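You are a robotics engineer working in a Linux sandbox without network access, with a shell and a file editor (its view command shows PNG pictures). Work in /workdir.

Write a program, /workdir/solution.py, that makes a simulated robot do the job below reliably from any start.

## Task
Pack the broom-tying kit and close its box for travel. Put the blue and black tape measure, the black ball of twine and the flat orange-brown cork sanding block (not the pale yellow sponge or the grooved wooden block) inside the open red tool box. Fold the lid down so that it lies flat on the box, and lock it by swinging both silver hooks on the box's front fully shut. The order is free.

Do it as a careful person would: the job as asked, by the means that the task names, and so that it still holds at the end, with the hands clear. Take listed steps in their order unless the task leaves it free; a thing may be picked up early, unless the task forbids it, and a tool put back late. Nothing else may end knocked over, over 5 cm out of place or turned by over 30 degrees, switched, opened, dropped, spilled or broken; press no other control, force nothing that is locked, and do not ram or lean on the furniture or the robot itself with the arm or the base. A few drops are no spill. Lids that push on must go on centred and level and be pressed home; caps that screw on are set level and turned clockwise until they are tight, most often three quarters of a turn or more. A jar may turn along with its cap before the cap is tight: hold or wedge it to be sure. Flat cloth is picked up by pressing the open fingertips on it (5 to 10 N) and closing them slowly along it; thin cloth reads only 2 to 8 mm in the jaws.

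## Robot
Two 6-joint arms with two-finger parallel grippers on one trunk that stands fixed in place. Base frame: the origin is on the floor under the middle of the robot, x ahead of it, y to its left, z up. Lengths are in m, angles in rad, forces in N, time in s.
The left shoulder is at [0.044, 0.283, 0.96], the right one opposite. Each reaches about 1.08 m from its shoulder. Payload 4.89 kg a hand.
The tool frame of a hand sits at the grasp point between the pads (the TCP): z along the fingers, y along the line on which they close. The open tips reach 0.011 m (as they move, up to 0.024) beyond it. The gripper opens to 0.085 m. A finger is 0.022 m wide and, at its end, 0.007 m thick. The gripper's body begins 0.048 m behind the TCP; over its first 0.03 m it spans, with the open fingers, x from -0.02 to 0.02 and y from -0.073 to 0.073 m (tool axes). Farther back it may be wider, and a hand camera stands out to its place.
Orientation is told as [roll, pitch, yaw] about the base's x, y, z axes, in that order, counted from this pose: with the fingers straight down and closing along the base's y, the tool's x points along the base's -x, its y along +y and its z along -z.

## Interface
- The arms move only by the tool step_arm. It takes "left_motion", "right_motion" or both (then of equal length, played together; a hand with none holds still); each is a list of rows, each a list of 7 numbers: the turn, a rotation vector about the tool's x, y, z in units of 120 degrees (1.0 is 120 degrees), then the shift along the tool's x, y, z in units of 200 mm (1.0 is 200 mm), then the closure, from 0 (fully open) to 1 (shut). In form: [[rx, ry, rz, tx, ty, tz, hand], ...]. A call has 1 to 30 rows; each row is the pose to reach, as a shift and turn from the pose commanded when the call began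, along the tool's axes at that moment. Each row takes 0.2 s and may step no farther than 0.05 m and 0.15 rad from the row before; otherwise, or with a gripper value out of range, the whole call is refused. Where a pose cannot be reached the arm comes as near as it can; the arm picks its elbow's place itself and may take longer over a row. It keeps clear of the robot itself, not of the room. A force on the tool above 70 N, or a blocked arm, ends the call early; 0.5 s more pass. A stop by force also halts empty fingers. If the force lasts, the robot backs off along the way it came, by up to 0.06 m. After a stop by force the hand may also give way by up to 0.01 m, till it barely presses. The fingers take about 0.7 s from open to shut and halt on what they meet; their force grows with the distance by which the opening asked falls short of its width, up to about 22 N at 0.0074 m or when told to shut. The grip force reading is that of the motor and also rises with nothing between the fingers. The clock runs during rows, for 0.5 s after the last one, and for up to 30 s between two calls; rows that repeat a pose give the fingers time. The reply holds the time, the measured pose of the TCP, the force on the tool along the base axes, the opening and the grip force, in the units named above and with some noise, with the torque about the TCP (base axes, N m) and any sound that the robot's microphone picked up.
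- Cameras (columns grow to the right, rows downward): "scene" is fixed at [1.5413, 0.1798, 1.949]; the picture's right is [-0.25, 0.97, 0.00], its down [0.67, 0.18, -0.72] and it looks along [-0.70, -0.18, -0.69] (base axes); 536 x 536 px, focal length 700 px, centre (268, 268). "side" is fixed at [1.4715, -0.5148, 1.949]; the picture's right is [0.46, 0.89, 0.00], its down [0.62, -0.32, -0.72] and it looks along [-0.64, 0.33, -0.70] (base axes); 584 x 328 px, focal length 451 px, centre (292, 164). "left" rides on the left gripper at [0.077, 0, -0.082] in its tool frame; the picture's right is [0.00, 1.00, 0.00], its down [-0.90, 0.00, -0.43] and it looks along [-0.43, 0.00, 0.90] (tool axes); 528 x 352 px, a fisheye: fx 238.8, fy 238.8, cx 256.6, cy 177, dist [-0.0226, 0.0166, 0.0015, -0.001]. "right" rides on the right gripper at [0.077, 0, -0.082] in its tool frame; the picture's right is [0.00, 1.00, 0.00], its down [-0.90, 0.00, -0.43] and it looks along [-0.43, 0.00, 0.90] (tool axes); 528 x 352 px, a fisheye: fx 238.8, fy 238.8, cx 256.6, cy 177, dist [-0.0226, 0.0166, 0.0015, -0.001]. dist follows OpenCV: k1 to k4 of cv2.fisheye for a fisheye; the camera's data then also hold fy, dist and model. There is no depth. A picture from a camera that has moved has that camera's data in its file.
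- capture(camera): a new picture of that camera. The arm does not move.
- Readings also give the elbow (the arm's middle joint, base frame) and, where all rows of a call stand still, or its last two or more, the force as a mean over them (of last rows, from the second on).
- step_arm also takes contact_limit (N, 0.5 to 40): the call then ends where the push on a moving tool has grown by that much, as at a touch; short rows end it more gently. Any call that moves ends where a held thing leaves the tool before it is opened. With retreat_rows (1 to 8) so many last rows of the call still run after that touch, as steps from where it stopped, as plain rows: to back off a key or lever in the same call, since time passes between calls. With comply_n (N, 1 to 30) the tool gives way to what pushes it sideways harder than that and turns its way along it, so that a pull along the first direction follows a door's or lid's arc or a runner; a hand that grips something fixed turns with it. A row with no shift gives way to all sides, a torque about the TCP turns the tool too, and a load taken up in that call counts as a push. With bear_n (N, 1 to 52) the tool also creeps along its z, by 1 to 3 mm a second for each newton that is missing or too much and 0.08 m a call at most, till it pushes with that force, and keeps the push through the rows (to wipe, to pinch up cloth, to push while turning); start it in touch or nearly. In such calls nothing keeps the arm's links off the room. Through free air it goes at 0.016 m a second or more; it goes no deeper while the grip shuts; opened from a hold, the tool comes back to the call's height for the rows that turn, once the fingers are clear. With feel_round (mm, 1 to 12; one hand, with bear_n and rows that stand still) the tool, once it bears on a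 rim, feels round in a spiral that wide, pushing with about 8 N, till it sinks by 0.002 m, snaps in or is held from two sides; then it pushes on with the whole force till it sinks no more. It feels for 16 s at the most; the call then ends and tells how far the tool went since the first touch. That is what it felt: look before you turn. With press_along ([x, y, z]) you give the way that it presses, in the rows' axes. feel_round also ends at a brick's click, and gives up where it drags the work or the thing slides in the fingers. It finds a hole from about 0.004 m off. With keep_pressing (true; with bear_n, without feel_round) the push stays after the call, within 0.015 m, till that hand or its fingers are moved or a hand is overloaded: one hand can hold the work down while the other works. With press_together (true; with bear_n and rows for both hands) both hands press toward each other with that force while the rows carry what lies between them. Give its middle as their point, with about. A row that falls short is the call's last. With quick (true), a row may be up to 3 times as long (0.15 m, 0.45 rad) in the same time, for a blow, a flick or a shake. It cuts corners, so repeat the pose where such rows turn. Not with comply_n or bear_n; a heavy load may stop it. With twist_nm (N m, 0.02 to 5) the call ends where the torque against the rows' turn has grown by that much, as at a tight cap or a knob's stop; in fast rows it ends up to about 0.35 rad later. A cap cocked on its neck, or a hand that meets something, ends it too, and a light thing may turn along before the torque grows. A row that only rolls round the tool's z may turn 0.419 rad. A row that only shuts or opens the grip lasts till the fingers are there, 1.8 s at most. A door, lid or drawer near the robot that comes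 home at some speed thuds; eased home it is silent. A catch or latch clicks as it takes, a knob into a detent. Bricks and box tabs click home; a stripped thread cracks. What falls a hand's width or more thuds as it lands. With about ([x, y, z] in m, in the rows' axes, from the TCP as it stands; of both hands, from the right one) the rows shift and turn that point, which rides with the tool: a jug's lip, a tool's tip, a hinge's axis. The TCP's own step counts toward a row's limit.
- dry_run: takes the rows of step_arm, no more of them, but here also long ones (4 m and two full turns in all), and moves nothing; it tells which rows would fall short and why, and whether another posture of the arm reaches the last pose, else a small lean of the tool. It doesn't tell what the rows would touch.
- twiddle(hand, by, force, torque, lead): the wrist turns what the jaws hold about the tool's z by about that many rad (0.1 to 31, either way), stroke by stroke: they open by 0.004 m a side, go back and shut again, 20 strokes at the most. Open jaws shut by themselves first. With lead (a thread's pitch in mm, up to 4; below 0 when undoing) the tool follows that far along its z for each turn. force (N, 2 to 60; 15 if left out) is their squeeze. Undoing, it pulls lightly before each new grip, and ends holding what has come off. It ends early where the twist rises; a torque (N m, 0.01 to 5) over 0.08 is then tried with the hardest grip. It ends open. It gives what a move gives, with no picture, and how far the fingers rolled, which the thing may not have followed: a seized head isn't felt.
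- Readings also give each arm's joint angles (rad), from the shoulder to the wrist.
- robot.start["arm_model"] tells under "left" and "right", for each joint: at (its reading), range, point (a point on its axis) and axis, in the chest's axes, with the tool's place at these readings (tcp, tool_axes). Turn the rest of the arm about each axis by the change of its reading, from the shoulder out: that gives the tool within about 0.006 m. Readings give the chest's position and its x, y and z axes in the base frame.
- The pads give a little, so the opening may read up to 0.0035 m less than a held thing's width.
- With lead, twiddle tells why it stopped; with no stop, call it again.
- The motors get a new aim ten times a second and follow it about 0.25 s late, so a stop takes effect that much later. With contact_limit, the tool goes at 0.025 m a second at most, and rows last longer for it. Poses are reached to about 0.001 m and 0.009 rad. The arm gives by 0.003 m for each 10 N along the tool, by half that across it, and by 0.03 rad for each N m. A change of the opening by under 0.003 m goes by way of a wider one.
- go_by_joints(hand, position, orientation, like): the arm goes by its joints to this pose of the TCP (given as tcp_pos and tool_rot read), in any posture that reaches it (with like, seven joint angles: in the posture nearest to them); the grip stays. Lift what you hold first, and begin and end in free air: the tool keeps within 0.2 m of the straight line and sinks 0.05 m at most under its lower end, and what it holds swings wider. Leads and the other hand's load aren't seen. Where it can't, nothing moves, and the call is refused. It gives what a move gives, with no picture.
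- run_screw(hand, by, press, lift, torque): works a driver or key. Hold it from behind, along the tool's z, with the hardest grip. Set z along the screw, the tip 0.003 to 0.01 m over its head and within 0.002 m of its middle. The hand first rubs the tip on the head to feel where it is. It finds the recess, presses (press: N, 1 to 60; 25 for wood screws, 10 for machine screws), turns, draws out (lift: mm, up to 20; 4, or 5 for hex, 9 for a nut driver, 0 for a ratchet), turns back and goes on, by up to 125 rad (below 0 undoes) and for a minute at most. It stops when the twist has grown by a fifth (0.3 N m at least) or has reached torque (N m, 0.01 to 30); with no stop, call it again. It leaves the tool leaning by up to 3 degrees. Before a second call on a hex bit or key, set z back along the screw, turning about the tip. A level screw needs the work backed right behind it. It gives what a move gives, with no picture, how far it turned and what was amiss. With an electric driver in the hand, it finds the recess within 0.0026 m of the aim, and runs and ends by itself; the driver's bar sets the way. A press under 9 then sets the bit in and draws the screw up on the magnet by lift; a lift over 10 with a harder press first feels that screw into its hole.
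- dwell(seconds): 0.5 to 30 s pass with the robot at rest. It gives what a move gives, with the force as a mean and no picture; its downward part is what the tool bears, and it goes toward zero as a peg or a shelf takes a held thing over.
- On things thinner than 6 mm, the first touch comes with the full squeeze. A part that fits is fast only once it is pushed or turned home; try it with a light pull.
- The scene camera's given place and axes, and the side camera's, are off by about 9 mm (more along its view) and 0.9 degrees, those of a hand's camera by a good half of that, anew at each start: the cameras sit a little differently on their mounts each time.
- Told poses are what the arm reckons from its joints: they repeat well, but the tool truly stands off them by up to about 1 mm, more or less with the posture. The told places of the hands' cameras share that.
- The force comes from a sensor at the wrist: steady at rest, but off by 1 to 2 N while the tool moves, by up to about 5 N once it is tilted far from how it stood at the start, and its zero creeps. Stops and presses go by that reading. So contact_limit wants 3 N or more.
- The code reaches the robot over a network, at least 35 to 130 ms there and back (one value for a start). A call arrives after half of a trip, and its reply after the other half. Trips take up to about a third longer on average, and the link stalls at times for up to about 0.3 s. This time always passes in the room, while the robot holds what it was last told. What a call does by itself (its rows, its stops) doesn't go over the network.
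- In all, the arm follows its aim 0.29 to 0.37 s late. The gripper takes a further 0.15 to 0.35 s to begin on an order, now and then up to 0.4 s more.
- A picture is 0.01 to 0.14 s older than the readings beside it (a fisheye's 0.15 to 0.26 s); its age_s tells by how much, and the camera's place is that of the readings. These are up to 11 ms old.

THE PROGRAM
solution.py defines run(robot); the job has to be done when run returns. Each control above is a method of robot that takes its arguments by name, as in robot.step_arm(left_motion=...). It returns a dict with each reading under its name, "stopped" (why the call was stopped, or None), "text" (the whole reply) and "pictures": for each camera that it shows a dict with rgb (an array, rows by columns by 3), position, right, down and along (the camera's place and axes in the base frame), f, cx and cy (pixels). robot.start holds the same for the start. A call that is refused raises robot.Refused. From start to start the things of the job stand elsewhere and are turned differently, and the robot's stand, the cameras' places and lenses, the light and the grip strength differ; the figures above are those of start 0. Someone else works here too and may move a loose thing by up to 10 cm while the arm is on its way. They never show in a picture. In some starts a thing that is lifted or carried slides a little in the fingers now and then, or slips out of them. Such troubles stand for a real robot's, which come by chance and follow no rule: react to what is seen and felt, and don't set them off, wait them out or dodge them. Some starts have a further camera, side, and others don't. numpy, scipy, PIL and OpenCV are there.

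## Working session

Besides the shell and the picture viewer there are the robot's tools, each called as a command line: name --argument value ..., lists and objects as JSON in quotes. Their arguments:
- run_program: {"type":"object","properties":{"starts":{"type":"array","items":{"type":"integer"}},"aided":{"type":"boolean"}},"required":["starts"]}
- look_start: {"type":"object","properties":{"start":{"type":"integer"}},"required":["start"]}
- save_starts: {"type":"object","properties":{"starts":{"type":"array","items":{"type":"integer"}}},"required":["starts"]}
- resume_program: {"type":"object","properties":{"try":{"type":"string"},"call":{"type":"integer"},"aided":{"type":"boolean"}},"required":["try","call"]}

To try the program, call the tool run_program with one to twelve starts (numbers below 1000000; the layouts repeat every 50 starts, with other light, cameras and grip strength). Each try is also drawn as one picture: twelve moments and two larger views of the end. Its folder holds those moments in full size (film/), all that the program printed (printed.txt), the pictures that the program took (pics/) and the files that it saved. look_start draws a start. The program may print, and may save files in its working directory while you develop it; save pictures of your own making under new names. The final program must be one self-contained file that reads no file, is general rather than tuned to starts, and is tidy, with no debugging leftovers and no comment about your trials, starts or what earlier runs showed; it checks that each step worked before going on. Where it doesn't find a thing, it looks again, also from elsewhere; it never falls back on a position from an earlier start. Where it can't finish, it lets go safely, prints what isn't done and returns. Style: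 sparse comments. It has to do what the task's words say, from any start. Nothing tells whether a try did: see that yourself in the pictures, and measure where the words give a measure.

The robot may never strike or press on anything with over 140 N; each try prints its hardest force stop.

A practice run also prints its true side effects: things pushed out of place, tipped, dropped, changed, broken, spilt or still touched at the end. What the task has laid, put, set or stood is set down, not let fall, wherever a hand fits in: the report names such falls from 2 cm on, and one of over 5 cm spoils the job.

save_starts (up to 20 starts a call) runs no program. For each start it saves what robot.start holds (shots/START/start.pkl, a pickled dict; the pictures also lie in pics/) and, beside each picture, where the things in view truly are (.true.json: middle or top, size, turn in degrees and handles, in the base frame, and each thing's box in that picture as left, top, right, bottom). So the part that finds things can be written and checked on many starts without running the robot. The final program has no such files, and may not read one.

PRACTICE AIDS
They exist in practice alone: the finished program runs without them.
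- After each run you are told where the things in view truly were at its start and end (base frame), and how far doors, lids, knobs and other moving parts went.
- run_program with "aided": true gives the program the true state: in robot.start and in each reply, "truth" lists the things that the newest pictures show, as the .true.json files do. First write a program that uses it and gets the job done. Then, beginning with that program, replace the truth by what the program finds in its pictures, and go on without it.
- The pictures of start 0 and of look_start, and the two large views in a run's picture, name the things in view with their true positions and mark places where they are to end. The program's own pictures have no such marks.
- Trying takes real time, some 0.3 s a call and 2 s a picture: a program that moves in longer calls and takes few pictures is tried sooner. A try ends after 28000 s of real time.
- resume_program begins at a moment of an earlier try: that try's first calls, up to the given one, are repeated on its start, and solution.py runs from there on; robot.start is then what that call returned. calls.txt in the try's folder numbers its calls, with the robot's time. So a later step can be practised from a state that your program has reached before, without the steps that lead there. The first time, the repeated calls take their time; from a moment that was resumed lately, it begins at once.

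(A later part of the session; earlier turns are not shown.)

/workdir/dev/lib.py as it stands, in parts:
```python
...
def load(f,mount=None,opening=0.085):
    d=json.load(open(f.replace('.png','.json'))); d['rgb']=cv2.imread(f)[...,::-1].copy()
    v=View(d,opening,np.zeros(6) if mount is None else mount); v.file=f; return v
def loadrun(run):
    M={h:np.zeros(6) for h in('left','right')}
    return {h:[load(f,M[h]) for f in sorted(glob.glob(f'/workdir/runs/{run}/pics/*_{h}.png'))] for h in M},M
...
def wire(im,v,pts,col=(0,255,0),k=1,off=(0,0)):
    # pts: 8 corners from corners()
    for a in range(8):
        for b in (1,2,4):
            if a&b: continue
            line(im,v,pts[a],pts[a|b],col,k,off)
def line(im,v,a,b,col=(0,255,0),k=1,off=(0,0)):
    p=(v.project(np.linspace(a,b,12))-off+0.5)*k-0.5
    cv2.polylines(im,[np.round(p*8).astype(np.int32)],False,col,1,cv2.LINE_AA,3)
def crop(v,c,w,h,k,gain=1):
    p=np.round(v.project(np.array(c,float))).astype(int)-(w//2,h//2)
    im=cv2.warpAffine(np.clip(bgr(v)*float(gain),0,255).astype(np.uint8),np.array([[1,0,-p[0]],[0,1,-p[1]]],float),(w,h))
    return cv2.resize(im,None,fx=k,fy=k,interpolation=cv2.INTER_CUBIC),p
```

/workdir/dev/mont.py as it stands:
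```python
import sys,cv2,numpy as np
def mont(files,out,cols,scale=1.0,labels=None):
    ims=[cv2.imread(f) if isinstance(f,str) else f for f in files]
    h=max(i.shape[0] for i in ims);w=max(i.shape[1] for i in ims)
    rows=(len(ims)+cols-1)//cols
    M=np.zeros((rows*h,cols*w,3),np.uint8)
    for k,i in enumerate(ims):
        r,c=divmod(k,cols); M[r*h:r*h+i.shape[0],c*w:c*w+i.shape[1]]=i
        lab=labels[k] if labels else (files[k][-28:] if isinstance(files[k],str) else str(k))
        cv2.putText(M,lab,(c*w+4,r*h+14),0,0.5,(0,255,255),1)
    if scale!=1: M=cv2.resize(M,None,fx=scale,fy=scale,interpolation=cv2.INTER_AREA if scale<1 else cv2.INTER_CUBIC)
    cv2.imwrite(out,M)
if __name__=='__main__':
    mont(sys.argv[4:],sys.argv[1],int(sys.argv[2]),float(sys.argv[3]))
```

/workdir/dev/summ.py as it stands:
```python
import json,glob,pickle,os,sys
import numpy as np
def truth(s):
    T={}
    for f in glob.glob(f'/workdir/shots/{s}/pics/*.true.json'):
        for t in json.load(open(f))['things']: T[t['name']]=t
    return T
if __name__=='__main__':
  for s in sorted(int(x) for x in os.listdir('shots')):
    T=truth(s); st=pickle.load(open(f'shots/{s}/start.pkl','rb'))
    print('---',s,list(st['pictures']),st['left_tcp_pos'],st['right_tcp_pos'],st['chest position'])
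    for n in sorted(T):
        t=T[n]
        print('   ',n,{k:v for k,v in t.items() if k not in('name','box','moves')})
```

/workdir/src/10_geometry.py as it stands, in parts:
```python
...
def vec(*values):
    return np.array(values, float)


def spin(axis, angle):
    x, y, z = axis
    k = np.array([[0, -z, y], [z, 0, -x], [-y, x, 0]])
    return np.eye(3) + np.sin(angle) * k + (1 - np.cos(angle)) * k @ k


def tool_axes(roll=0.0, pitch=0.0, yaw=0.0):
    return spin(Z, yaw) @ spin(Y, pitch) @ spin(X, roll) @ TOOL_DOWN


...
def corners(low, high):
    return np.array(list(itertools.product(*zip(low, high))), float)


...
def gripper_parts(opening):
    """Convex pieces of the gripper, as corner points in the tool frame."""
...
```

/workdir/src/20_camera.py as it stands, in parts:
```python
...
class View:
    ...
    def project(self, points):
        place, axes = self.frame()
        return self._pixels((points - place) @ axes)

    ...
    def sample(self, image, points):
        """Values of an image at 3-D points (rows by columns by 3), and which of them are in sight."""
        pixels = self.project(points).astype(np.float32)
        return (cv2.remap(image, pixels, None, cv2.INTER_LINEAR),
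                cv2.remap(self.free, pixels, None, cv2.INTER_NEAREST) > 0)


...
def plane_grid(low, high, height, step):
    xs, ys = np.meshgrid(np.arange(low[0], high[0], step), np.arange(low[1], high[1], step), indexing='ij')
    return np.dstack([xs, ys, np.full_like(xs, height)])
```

run_program --starts '[0]' --aided true

```text
start 0: the program ran to its end; ended at 72 s after 42 calls; force stops 0; side effects: none; picture: runs/007_start0/film.png
truly, at the start (base frame, m): tape measure middle [0.7, -0.219, 0.893], turned -70.0 degrees; tool box middle [0.752, 0.15, 0.922], turned -90.0 degrees; ball of twine middle [0.611, -0.476, 0.895], turned 174.0 degrees; sanding block middle [0.811, -0.193, 0.875], turned -99.0 degrees; tool box lid middle [0.914, 0.15, 1.07], turned to 105.0 degrees (shut 0.0, open 105.0); left tool box latch middle [0.642, 0.242, 0.955], turned to 60.0 degrees (shut 0.0, open 60.0); right tool box latch middle [0.642, 0.002, 0.955], turned to 60.0 degrees (shut 0.0, open 60.0); drill chuck middle [0.827, -0.281, 1.058], turned to 0.0 degrees (shut 0.0, open 360.0)
truly, at the end (base frame, m): tape measure middle [0.7, -0.219, 0.893], turned -70.0 degrees; tool box middle [0.752, 0.151, 0.922], turned -90.0 degrees; ball of twine middle [0.611, -0.476, 0.895], turned 174.0 degrees; sanding block middle [0.811, -0.193, 0.875], turned -99.0 degrees; tool box lid middle [0.749, 0.151, 1.017], turned to -0.0 degrees (shut 0.0, open 105.0); left tool box latch middle [0.643, 0.266, 0.974], turned to -0.0 degrees (shut 0.0, open 60.0); right tool box latch middle [0.642, 0.026, 0.974], turned to 0.0 degrees (shut 0.0, open 60.0); drill chuck middle [0.827, -0.281, 1.058], turned to 0.0 degrees (shut 0.0, open 360.0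); drill direction switch middle [0.809, -0.379, 1.024], slid to 0.005 (shut -0.005, open 0.005); drill trigger middle [0.817, -0.357, 1.015], slid to -0.0 (shut 0.0, open 0.008); cordless drill middle [0.814, -0.38, 0.998], turned 82.0 degrees
truly, parts that move: tool box lid turns from 0 (shut) to 105 (open) degrees: 105 at the start, -0 to 105 on the way, -0 at the end; left tool box latch turns from 0 (shut) to 60 (open) degrees: 60 at the start, 0 to 60 on the way, -0 at the end; right tool box latch turns from 0 (shut) to 60 (open) degrees: 60 at the start, 0 to 60 on the way, 0 at the end; drill chuck turns from 0 (shut) to 360 (open) degrees: 0 at the start, 0 to 0 on the way, 0 at the end; drill direction switch slides from -5 (shut) to 5 (open) mm: 5 at the start, 5 to 5 on the way, 5 at the end; drill trigger slides from 0 (shut) to 8 (open) mm: -0 at the start, -0 to -0 on the way, -0 at the end; drill battery release latch turns from 0 (shut) to 14 (open) degrees: -0 at the start, -0 to -0 on the way, -0 at the end
938] [0.68, -0.66, -0.459] F [-1.2, -1.6, -0.2] w 0.0 16.2   
  lid [-0.0, 60.0, 25.4] [0.752, 0.15, 0.922] -90.0
    43.5 r [0.6171, -0.0019, 1.0063] [0.293, -0.763, -0.208] F [-1.2, -0.1, -0.8] w 0.0 15.9   
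  lid [-0.0, 60.0, 6.9] [0.752, 0.15, 0.922] -90.0
    46.7 r [0.6172, 0.0073, 1.0115] [0.017, -0.782, -0.016] F [-1.5, 1.3, 0.4] w 0.0 16.3 {'contact_limit': 6} stopped in row 13 (right hand): the force on the tool changed by as much as was asked; the commanded pose now lies on the row's line, as far along as the tool got stopped in row 13 (right hand): the force on the tool changed by as much as was asked; the commanded pose now lies on the row's line, as far along as the tool got
  lid [-0.0, 60.0, 0.0] [0.752, 0.151, 0.922] -90.0
    48.5 r [0.5738, -0.0039, 1.0499] [0.18, -0.78, -0.126] F [-0.1, 1.0, -0.5] w 0.0 16.7   
  lid [-0.0, 60.0, 0.0] [0.752, 0.151, 0.922] -90.0
    51.4 r [0.4501, -0.2501, 1.1501] [-0.002, -0.501, 0.705] F [-0.5, -0.6, 0.2] w 0.0 16.5   
    53.8 l [0.499, 0.2996, 1.15] [0.0, -0.504, -0.297] F [-0.5, -0.6, -0.1] w 0.0 16.7   
    56.9 l [0.5817, 0.1677, 0.9637] [1.309, -0.255, -0.749] F [-0.7, -2.1, 2.0] w 0.0 16.5   
    59.9 l [0.6176, 0.2013, 0.9518] [1.304, -0.262, -0.754] F [-1.1, -2.5, 1.2] w 0.0 16.0 {'contact_limit': 5}  
  lid [-0.0, 60.0, 0.0] [0.752, 0.151, 0.922] -90.0
    61.9 l [0.6171, 0.2056, 0.9729] [1.034, -0.468, -0.653] F [-1.0, -2.8, 0.1] w 0.0 16.4   
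  lid [-0.0, 46.6, 0.0] [0.752, 0.151, 0.922] -90.0
    63.8 l [0.6172, 0.2204, 0.9932] [0.682, -0.656, -0.459] F [-0.9, -1.5, 0.0] w 0.0 16.4   
  lid [-0.0, 25.8, 0.0] [0.752, 0.151, 0.922] -90.0
    65.8 l [0.6165, 0.237, 1.007] [0.299, -0.77, -0.208] F [-0.6, -2.0, 0.1] w 0.0 16.9   
  lid [-0.0, 8.6, 0.0] [0.752, 0.151, 0.922] -90.0
    68.7 l [0.6171, 0.2474, 1.0113] [0.036, -0.782, -0.037] F [-0.4, -1.6, -0.2] w 0.0 16.6 {'contact_limit': 6} stopped in row 12 (left hand): the force on the tool changed by as much as was asked; the commanded pose now lies on the row's line, as far along as the tool got stopped in row 12 (left hand): the force on the tool changed by as much as was asked; the commanded pose now lies on the row's line, as far along as the tool got
  lid [-0.0, 0.0, 0.0] [0.752, 0.151, 0.922] -90.0
    70.3 l [0.5745, 0.2361, 1.0498] [0.18, -0.777, -0.122] F [-0.5, -1.6, 0.1] w 0.0 16.2   
  lid [-0.0, -0.0, 0.0] [0.752, 0.151, 0.922] -90.0
    72.3 l [0.45, 0.2993, 1.1508] [0.002, -0.499, -0.295] F [-0.5, -0.9, -0.1] w 0.0 16.7
```

```bash
cd /workdir; cut -c1-200 $(ls -d runs/* | tail -1)/printed.txt | head -32
```

```text
    2.5 r [0.4501, -0.2503, 1.1502] [-0.002, -0.295, 0.799] F [-0.3, -0.5, 0.1] w 0.0851 0.0   
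    6.3 l [0.8999, 0.1501, 1.1848] [-0.469, 0.002, 1.567] F [-1.1, -0.5, 0.1] w 0.0851 0.1   
    9.2 l [0.9226, 0.1503, 1.1421] [-0.471, 0.002, 1.574] F [-0.5, -0.8, -0.1] w 0.0851 0.1 {'contact_limit': 5}  
  lid [105.0, 60.0, 60.0] [0.752, 0.15, 0.922] -90.0
    13.1 l [0.7716, 0.1504, 1.147] [-0.658, -0.004, 1.571] F [-1.8, -1.5, -1.5] w 0.0851 0.1   
  lid [50.9, 60.0, 60.0] [0.752, 0.15, 0.922] -90.0
    16.8 l [0.6837, 0.1497, 1.0404] [-0.941, 0.004, 1.567] F [-3.3, -3.3, -2.7] w 0.0851 0.3   
  lid [8.5, 60.0, 60.0] [0.752, 0.15, 0.922] -90.0
    19.0 l [0.6726, 0.1495, 1.0298] [-0.958, -0.001, 1.576] F [-1.3, -1.3, -2.8] w 0.0851 0.0   
  lid [3.6, 60.0, 60.0] [0.752, 0.15, 0.922] -90.0
    23.2 l [0.6621, 0.1506, 1.0213] [-0.958, -0.002, 1.569] F [-0.3, -1.8, 0.9] w 0.0851 0.1   heard: thud
  lid [-0.0, 60.0, 60.0] [0.752, 0.15, 0.922] -90.0
    24.6 l [0.6241, 0.1497, 1.0489] [-0.958, -0.002, 1.569] F [-0.5, -2.1, 0.3] w 0.0851 0.1   
  lid [-0.0, 60.0, 60.0] [0.752, 0.15, 0.922] -90.0
    28.7 l [0.499, 0.2997, 1.1499] [0.002, -0.504, -0.299] F [-0.4, -1.1, -0.2] w 0.0851 0.1   
    30.9 r [0.4499, -0.2502, 1.1504] [-0.002, -0.295, 0.799] F [-0.2, -1.2, -1.2] w 0.0 16.4   
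    34.6 r [0.5814, -0.0717, 0.9646] [1.309, -0.255, -0.751] F [-0.5, -3.4, 1.2] w 0.0 15.9   
    37.7 r [0.6173, -0.0388, 0.9516] [1.309, -0.255, -0.751] F [-0.2, -3.7, 0.7] w 0.0 16.9 {'contact_limit': 5}  
  lid [-0.0, 60.0, 60.0] [0.752, 0.15, 0.922] -90.0
    39.7 r [0.6171, -0.033, 0.9731] [1.035, -0.473, -0.653] F [-0.4, -2.6, -1.3] w 0.0 15.9   
  lid [-0.0, 60.0, 44.1] [0.752, 0.15, 0.922] -90.0
    41.6 r [0.617, -0.0206, 0.9938] [0.68, -0.66, -0.459] F [-1.2, -1.6, -0.2] w 0.0 16.2   
  lid [-0.0, 60.0, 25.4] [0.752, 0.15, 0.922] -90.0
    43.5 r [0.6171, -0.0019, 1.0063] [0.293, -0.763, -0.208] F [-1.2, -0.1, -0.8] w 0.0 15.9   
  lid [-0.0, 60.0, 6.9] [0.752, 0.15, 0.922] -90.0
    46.7 r [0.6172, 0.0073, 1.0115] [0.017, -0.782, -0.016] F [-1.5, 1.3, 0.4] w 0.0 16.3 {'contact_limit': 6} stopped in row 13 (right hand): the force on the tool changed by as much as was asked; th
  lid [-0.0, 60.0, 0.0] [0.752, 0.151, 0.922] -90.0
    48.5 r [0.5738, -0.0039, 1.0499] [0.18, -0.78, -0.126] F [-0.1, 1.0, -0.5] w 0.0 16.7   
  lid [-0.0, 60.0, 0.0] [0.752, 0.151, 0.922] -90.0
    51.4 r [0.4501, -0.2501, 1.1501] [-0.002, -0.501, 0.705] F [-0.5, -0.6, 0.2] w 0.0 16.5   
    53.8 l [0.499, 0.2996, 1.15] [0.0, -0.504, -0.297] F [-0.5, -0.6, -0.1] w 0.0 16.7   
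    56.9 l [0.5817, 0.1677, 0.9637] [1.309, -0.255, -0.749] F [-0.7, -2.1, 2.0] w 0.0 16.5   
```

```bash
cd /workdir; P=runs/007_start0/pics; ls $P/*.png | xargs -n1 basename | tr '\n' ' '; python3 dev/mont.py view/a.png 3 1 $(ls $P/*_{left,right}.png | grep -v 000_ | sort | sed -n '1,3p;6,9p;14,15p')
```

```text
000_left.png 000_right.png 000_scene.png 000_side.png 010_left.png 012_left.png 016_left.png 020_right.png 023_right.png 028_right.png 030_right.png 033_right.png 035_right.png 039_left.png 042_left.png 047_left.png 049_left.png 051_left.png 054_left.png 
```

View /workdir/view/a.png

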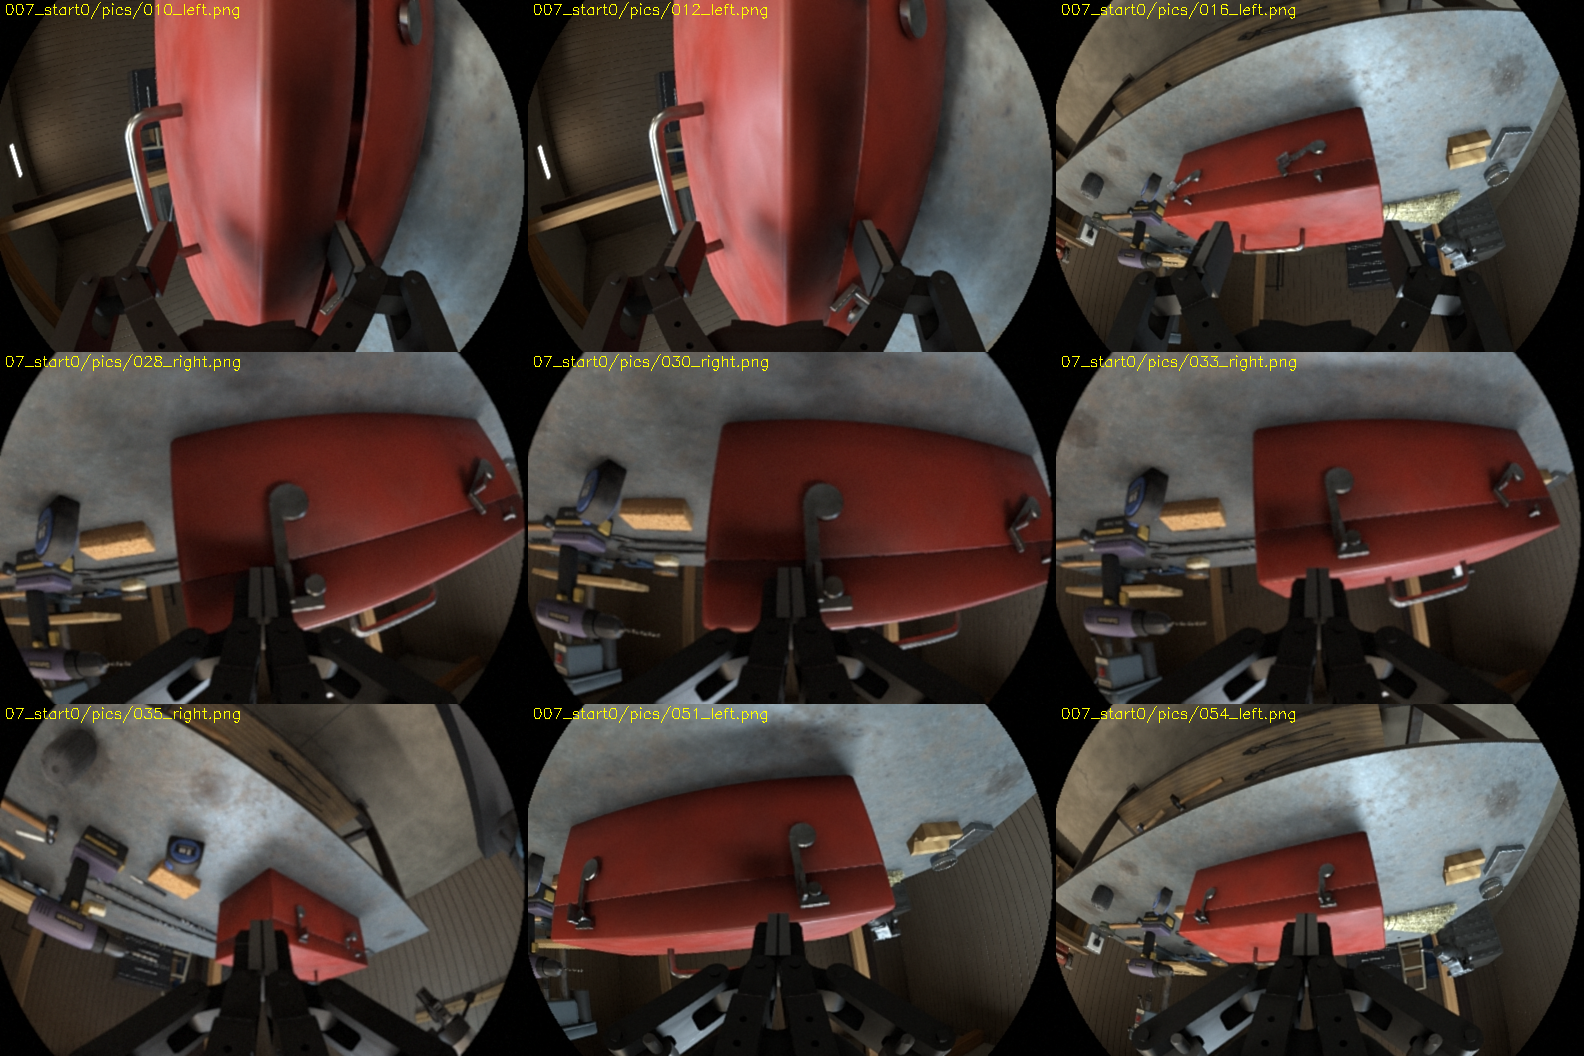

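```bash
cd /workdir; cat > /tmp/t.py <<'E'
import sys; sys.path.insert(0,'/workdir/dev')
from lib import *
cal=pickle.load(open('/workdir/dev/cal004.pkl','rb'))
h,M=cal[0]
def place(t,pts): return pts@spin(Z,np.radians(t['yaw'])).T+t['centre']
ims=[]
T=truth(0)
for f,n,w in [('003_start0/pics/010_left','tape measure',80),('003_start0/pics/029_right','tape measure',110),('003_start0/pics/032_right','tape measure',80),('007_start0/pics/030_right','tape measure',80),('003_start0/pics/015_left','tape measure',80),('003_start0/pics/032_right','ball of twine',110),('003_start0/pics/029_right','ball of twine',110),('003_start0/pics/027_right','ball of twine',80),('003_start0/pics/029_right','sanding block',110),('007_start0/pics/030_right','sanding block',110)]:
    v=load('/workdir/runs/'+f+'.png',M[f.split('_')[-1]]); t=T[n]; k=330/w
    im,off=crop(v,t['centre'],w,w,k,1.5); s=np.array(t['size'])/2; wire(im,v,place(t,corners(-s,s)),k=k,off=off); ims.append(im)
for s in (19,32,29,14,5):
    V,_=loadrun(f'004_start{s}'); T=truth(s); t=T['tape measure']
    for i in (3,5):
        v=V['right'][i]; v.mount=cal[s][1]['right']; w=66;k=5
        im,off=crop(v,t['centre'],w,w,k,1.5); z=np.array(t['size'])/2; wire(im,v,place(t,corners(-z,z)),k=k,off=off); line(im,v,place(t,vec(0,0,.034)),place(t,vec(0.036,0,.034)),(0,0,255),k,off);ims.append(im)
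mont(ims,'/workdir/view/a.png',5)
E
python3 /tmp/t.py
```

```text
(no output)
```

View /workdir/view/a.png

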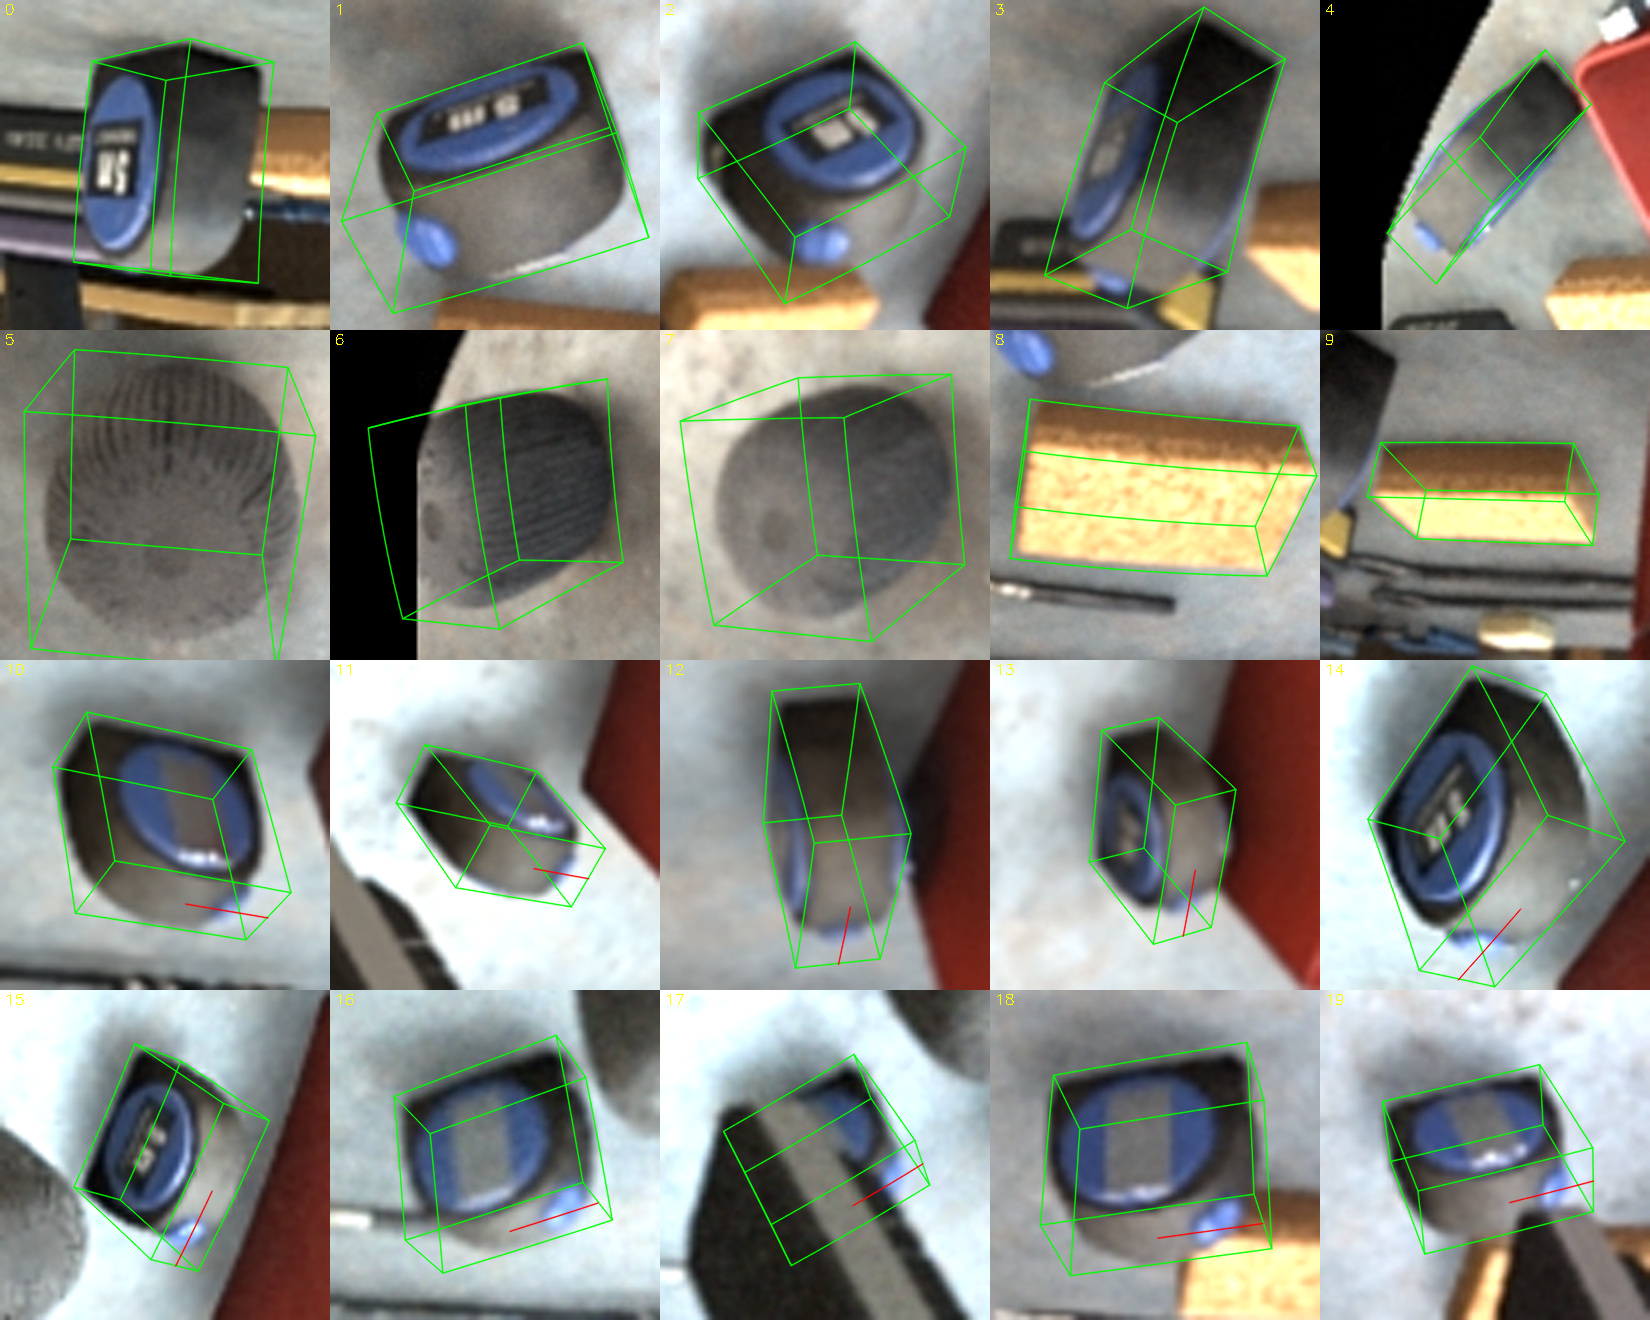

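```bash
cd /workdir; cat >> dev/lib.py <<'E'
DRILL={0:(0.814,-0.38),1:(0.814,-0.38),5:(0.814,-0.43),14:(0.814,-0.33),19:(0.714,-0.38),22:(0.714,-0.38),26:(0.714,-0.38),29:(0.714,-0.329),32:(0.714,-0.38),38:(0.764,-0.43)}
def calrun(s):
    h,M=pickle.load(open('/workdir/dev/cal004.pkl','rb'))[s]
    V,_=loadrun(f'004_start{s}')
    for k in V:
        for v in V[k]: v.mount=M[k]
    return h,V
E
cat > /tmp/t.py <<'E'
import sys; sys.path.insert(0,'/workdir/dev')
from lib import *
np.set_printoptions(precision=2,suppress=True,linewidth=200)
def feat(v,c,r):
    g=plane_grid(np.array(c[:2])-r,np.array(c[:2])+r,c[2],0.002); im,seen=v.sample(v.rgb,g)
    if seen.mean()<0.9: return np.full(3,np.nan)
    L=np.log(np.median(im[seen],0)+6); return vec(L[0]-L[1],L[1]-L[2],L.mean())
for s in DRILL:
    h,V=calrun(s); T=truth(s); d=DRILL[s]
    for hand in ('right','left'):
      if hand=='left' and s>5: continue
      row=[]
      for c,r in [((d[0]-0.12,d[1]-0.25,0.86) if hand=='right' else (d[0]-0.15,d[1]+0.9,0.86),0.05),(np.array(T['sanding block']['centre'])+(0,0,0.015),0.015),(T['ball of twine']['centre'],0.015),((d[0]-0.003,d[1]-0.02,1.06),0.012),((d[0]-0.015,d[1]+0.96,0.89),0.03)]:
        f=np.array([feat(v,c,r) for v in V[hand]])
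        row.append(np.nanmedian(f,0) if np.isfinite(f).any() else f[0])
        if len(row)==1: sp=np.nanstd(f,0)
      print(s,hand,'bench',row[0],sp,'cork',row[1]-row[0],'ball',row[2]-row[0],'drill',row[3]-row[0],'vee',row[4]-row[0])
def cyl(r,a,b,z): return np.array([(x,r*np.cos(t),z+r*np.sin(t)) for x in(a,b) for t in np.linspace(0,2*np.pi,16,endpoint=False)])
ims=[]
for s,i in [(26,3),(26,4),(32,5),(19,2),(0,3),(14,1)]:
    h,V=calrun(s); v=V['right'][i]; o=vec(*DRILL[s],0.86); Rz=spin(Z,np.radians(82)); k=2
    im,off=crop(v,o+(0,0.04,0.15),260,220,k,1.5)
    for P in [cyl(0.029,-0.0755,0.055,0.198),cyl(0.025,0.055,0.077,0.198),cyl(0.021,0.077,0.125,0.198),cyl(0.003,0.125,0.2,0.198),corners((-0.048,-0.038,0),(0.06,0.038,0.048)),corners((-0.042,-0.032,0.048),(0.05,0.032,0.068)),corners((-0.035,-0.017,0.068),(0.025,0.017,0.175))]:
        p=(v.project(P@Rz.T+o)-off+0.5)*k-0.5
        cv2.polylines(im,[cv2.convexHull(np.round(p).astype(np.int32))],True,(0,255,0),1)
    ims.append(im)
h,M=pickle.load(open('/workdir/dev/cal004.pkl','rb'))[0]
for f,yaw,w in (('037',0,0.085),('041',1.57,0.085),('044',1.57,0.0)):
    v=load(f'/workdir/runs/003_start0/pics/{f}_left.png',M['left']); o=vec(0.5,-0.1,1.25); Rz=tool_axes(0,0,yaw); k=2.6
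    im,off=crop(v,o+(0,0,0.09),200,160,k,2.2)
    for P in gripper_parts(w)+[corners((0.066,-0.014,-0.112),(0.098,0.014,-0.08)),corners((-0.052,-0.016,-0.105),(-0.03,0.016,-0.075)),cyl(0.04,-0.2,-0.078,0)[:,[1,2,0]]]:
        p=(v.project(P@Rz.T+o)-off+0.5)*k-0.5
        cv2.polylines(im,[cv2.convexHull(np.round(p).astype(np.int32))],True,(0,255,0),1)
    ims.append(im)
mont(ims,'/workdir/view/a.png',3)
E
python3 /tmp/t.py 2>/dev/null
```

```text
0 right bench [0.03 0.06 4.64] [0.   0.   0.04] cork [0.2  0.31 0.5 ] ball [ 0.   -0.03 -0.42] drill [ 0.07 -0.15  0.08] vee [0.13 0.25 0.27]
0 left bench [-0.11 -0.05  5.07] [0.01 0.01 0.14] cork [0.32 0.42 0.11] ball [ 0.08  0.06 -1.08] drill [ 0.19 -0.08 -0.5 ] vee [ 0.24  0.37 -0.09]
1 right bench [0.04 0.06 4.57] [0.   0.01 0.05] cork [0.21 0.31 0.52] ball [-0.   -0.03 -0.28] drill [ 0.08 -0.14  0.08] vee [0.11 0.25 0.32]
1 left bench [-0.09 -0.04  5.15] [0.01 0.01 0.13] cork [0.32 0.41 0.03] ball [ 0.09  0.04 -0.98] drill [ 0.21 -0.08 -0.74] vee [ 0.23  0.37 -0.07]
5 right bench [0.03 0.01 4.58] [0.   0.   0.03] cork [0.22 0.33 0.48] ball [ 0.   -0.02 -0.48] drill [ 0.08 -0.16  0.09] vee [0.15 0.28 0.36]
5 left bench [-0.08 -0.08  5.13] [0.01 0.   0.1 ] cork [ 1.04  0.18 -1.03] ball [ 0.08  0.02 -1.16] drill [ 0.18 -0.13 -0.77] vee [ 0.23  0.35 -0.12]
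14 right bench [-0.02  0.05  4.62] [0.   0.   0.05] cork [0.22 0.32 0.55] ball [-0.   -0.01 -0.44] drill [ 0.09 -0.12 -0.37] vee [0.13 0.25 0.34]
19 right bench [0.04 0.08 4.62] [0.01 0.01 0.09] cork [0.2  0.31 0.48] ball [-0.01 -0.04 -0.68] drill [ 0.06 -0.16  0.16] vee [0.11 0.24 0.36]
22 right bench [0.01 0.05 4.6 ] [0.   0.   0.06] cork [0.22 0.29 0.55] ball [ 0.   -0.05 -0.62] drill [ 0.08 -0.16  0.22] vee [0.16 0.23 0.3 ]
26 right bench [-0.07 -0.02  4.54] [0.   0.   0.05] cork [0.23 0.31 0.52] ball [ 0.   -0.04 -0.36] drill [ 0.07 -0.15  0.17] vee [0.14 0.25 0.36]
29 right bench [-0.01  0.05  4.73] [0.01 0.01 0.06] cork [0.19 0.3  0.47] ball [-0.01 -0.04 -0.38] drill [ 0.07 -0.16  0.14] vee [0.13 0.22 0.32]
32 right bench [0.07 0.09 4.7 ] [0.   0.01 0.09] cork [0.2  0.31 0.39] ball [-0.01 -0.03 -0.62] drill [ 0.06 -0.16  0.05] vee [0.1  0.23 0.31]
38 right bench [0.07 0.09 4.69] [0.01 0.01 0.01] cork [0.2  0.31 0.53] ball [-0.02 -0.05 -0.55] drill [ 0.07 -0.17  0.07] vee [ 0.61  0.19 -0.27]
```

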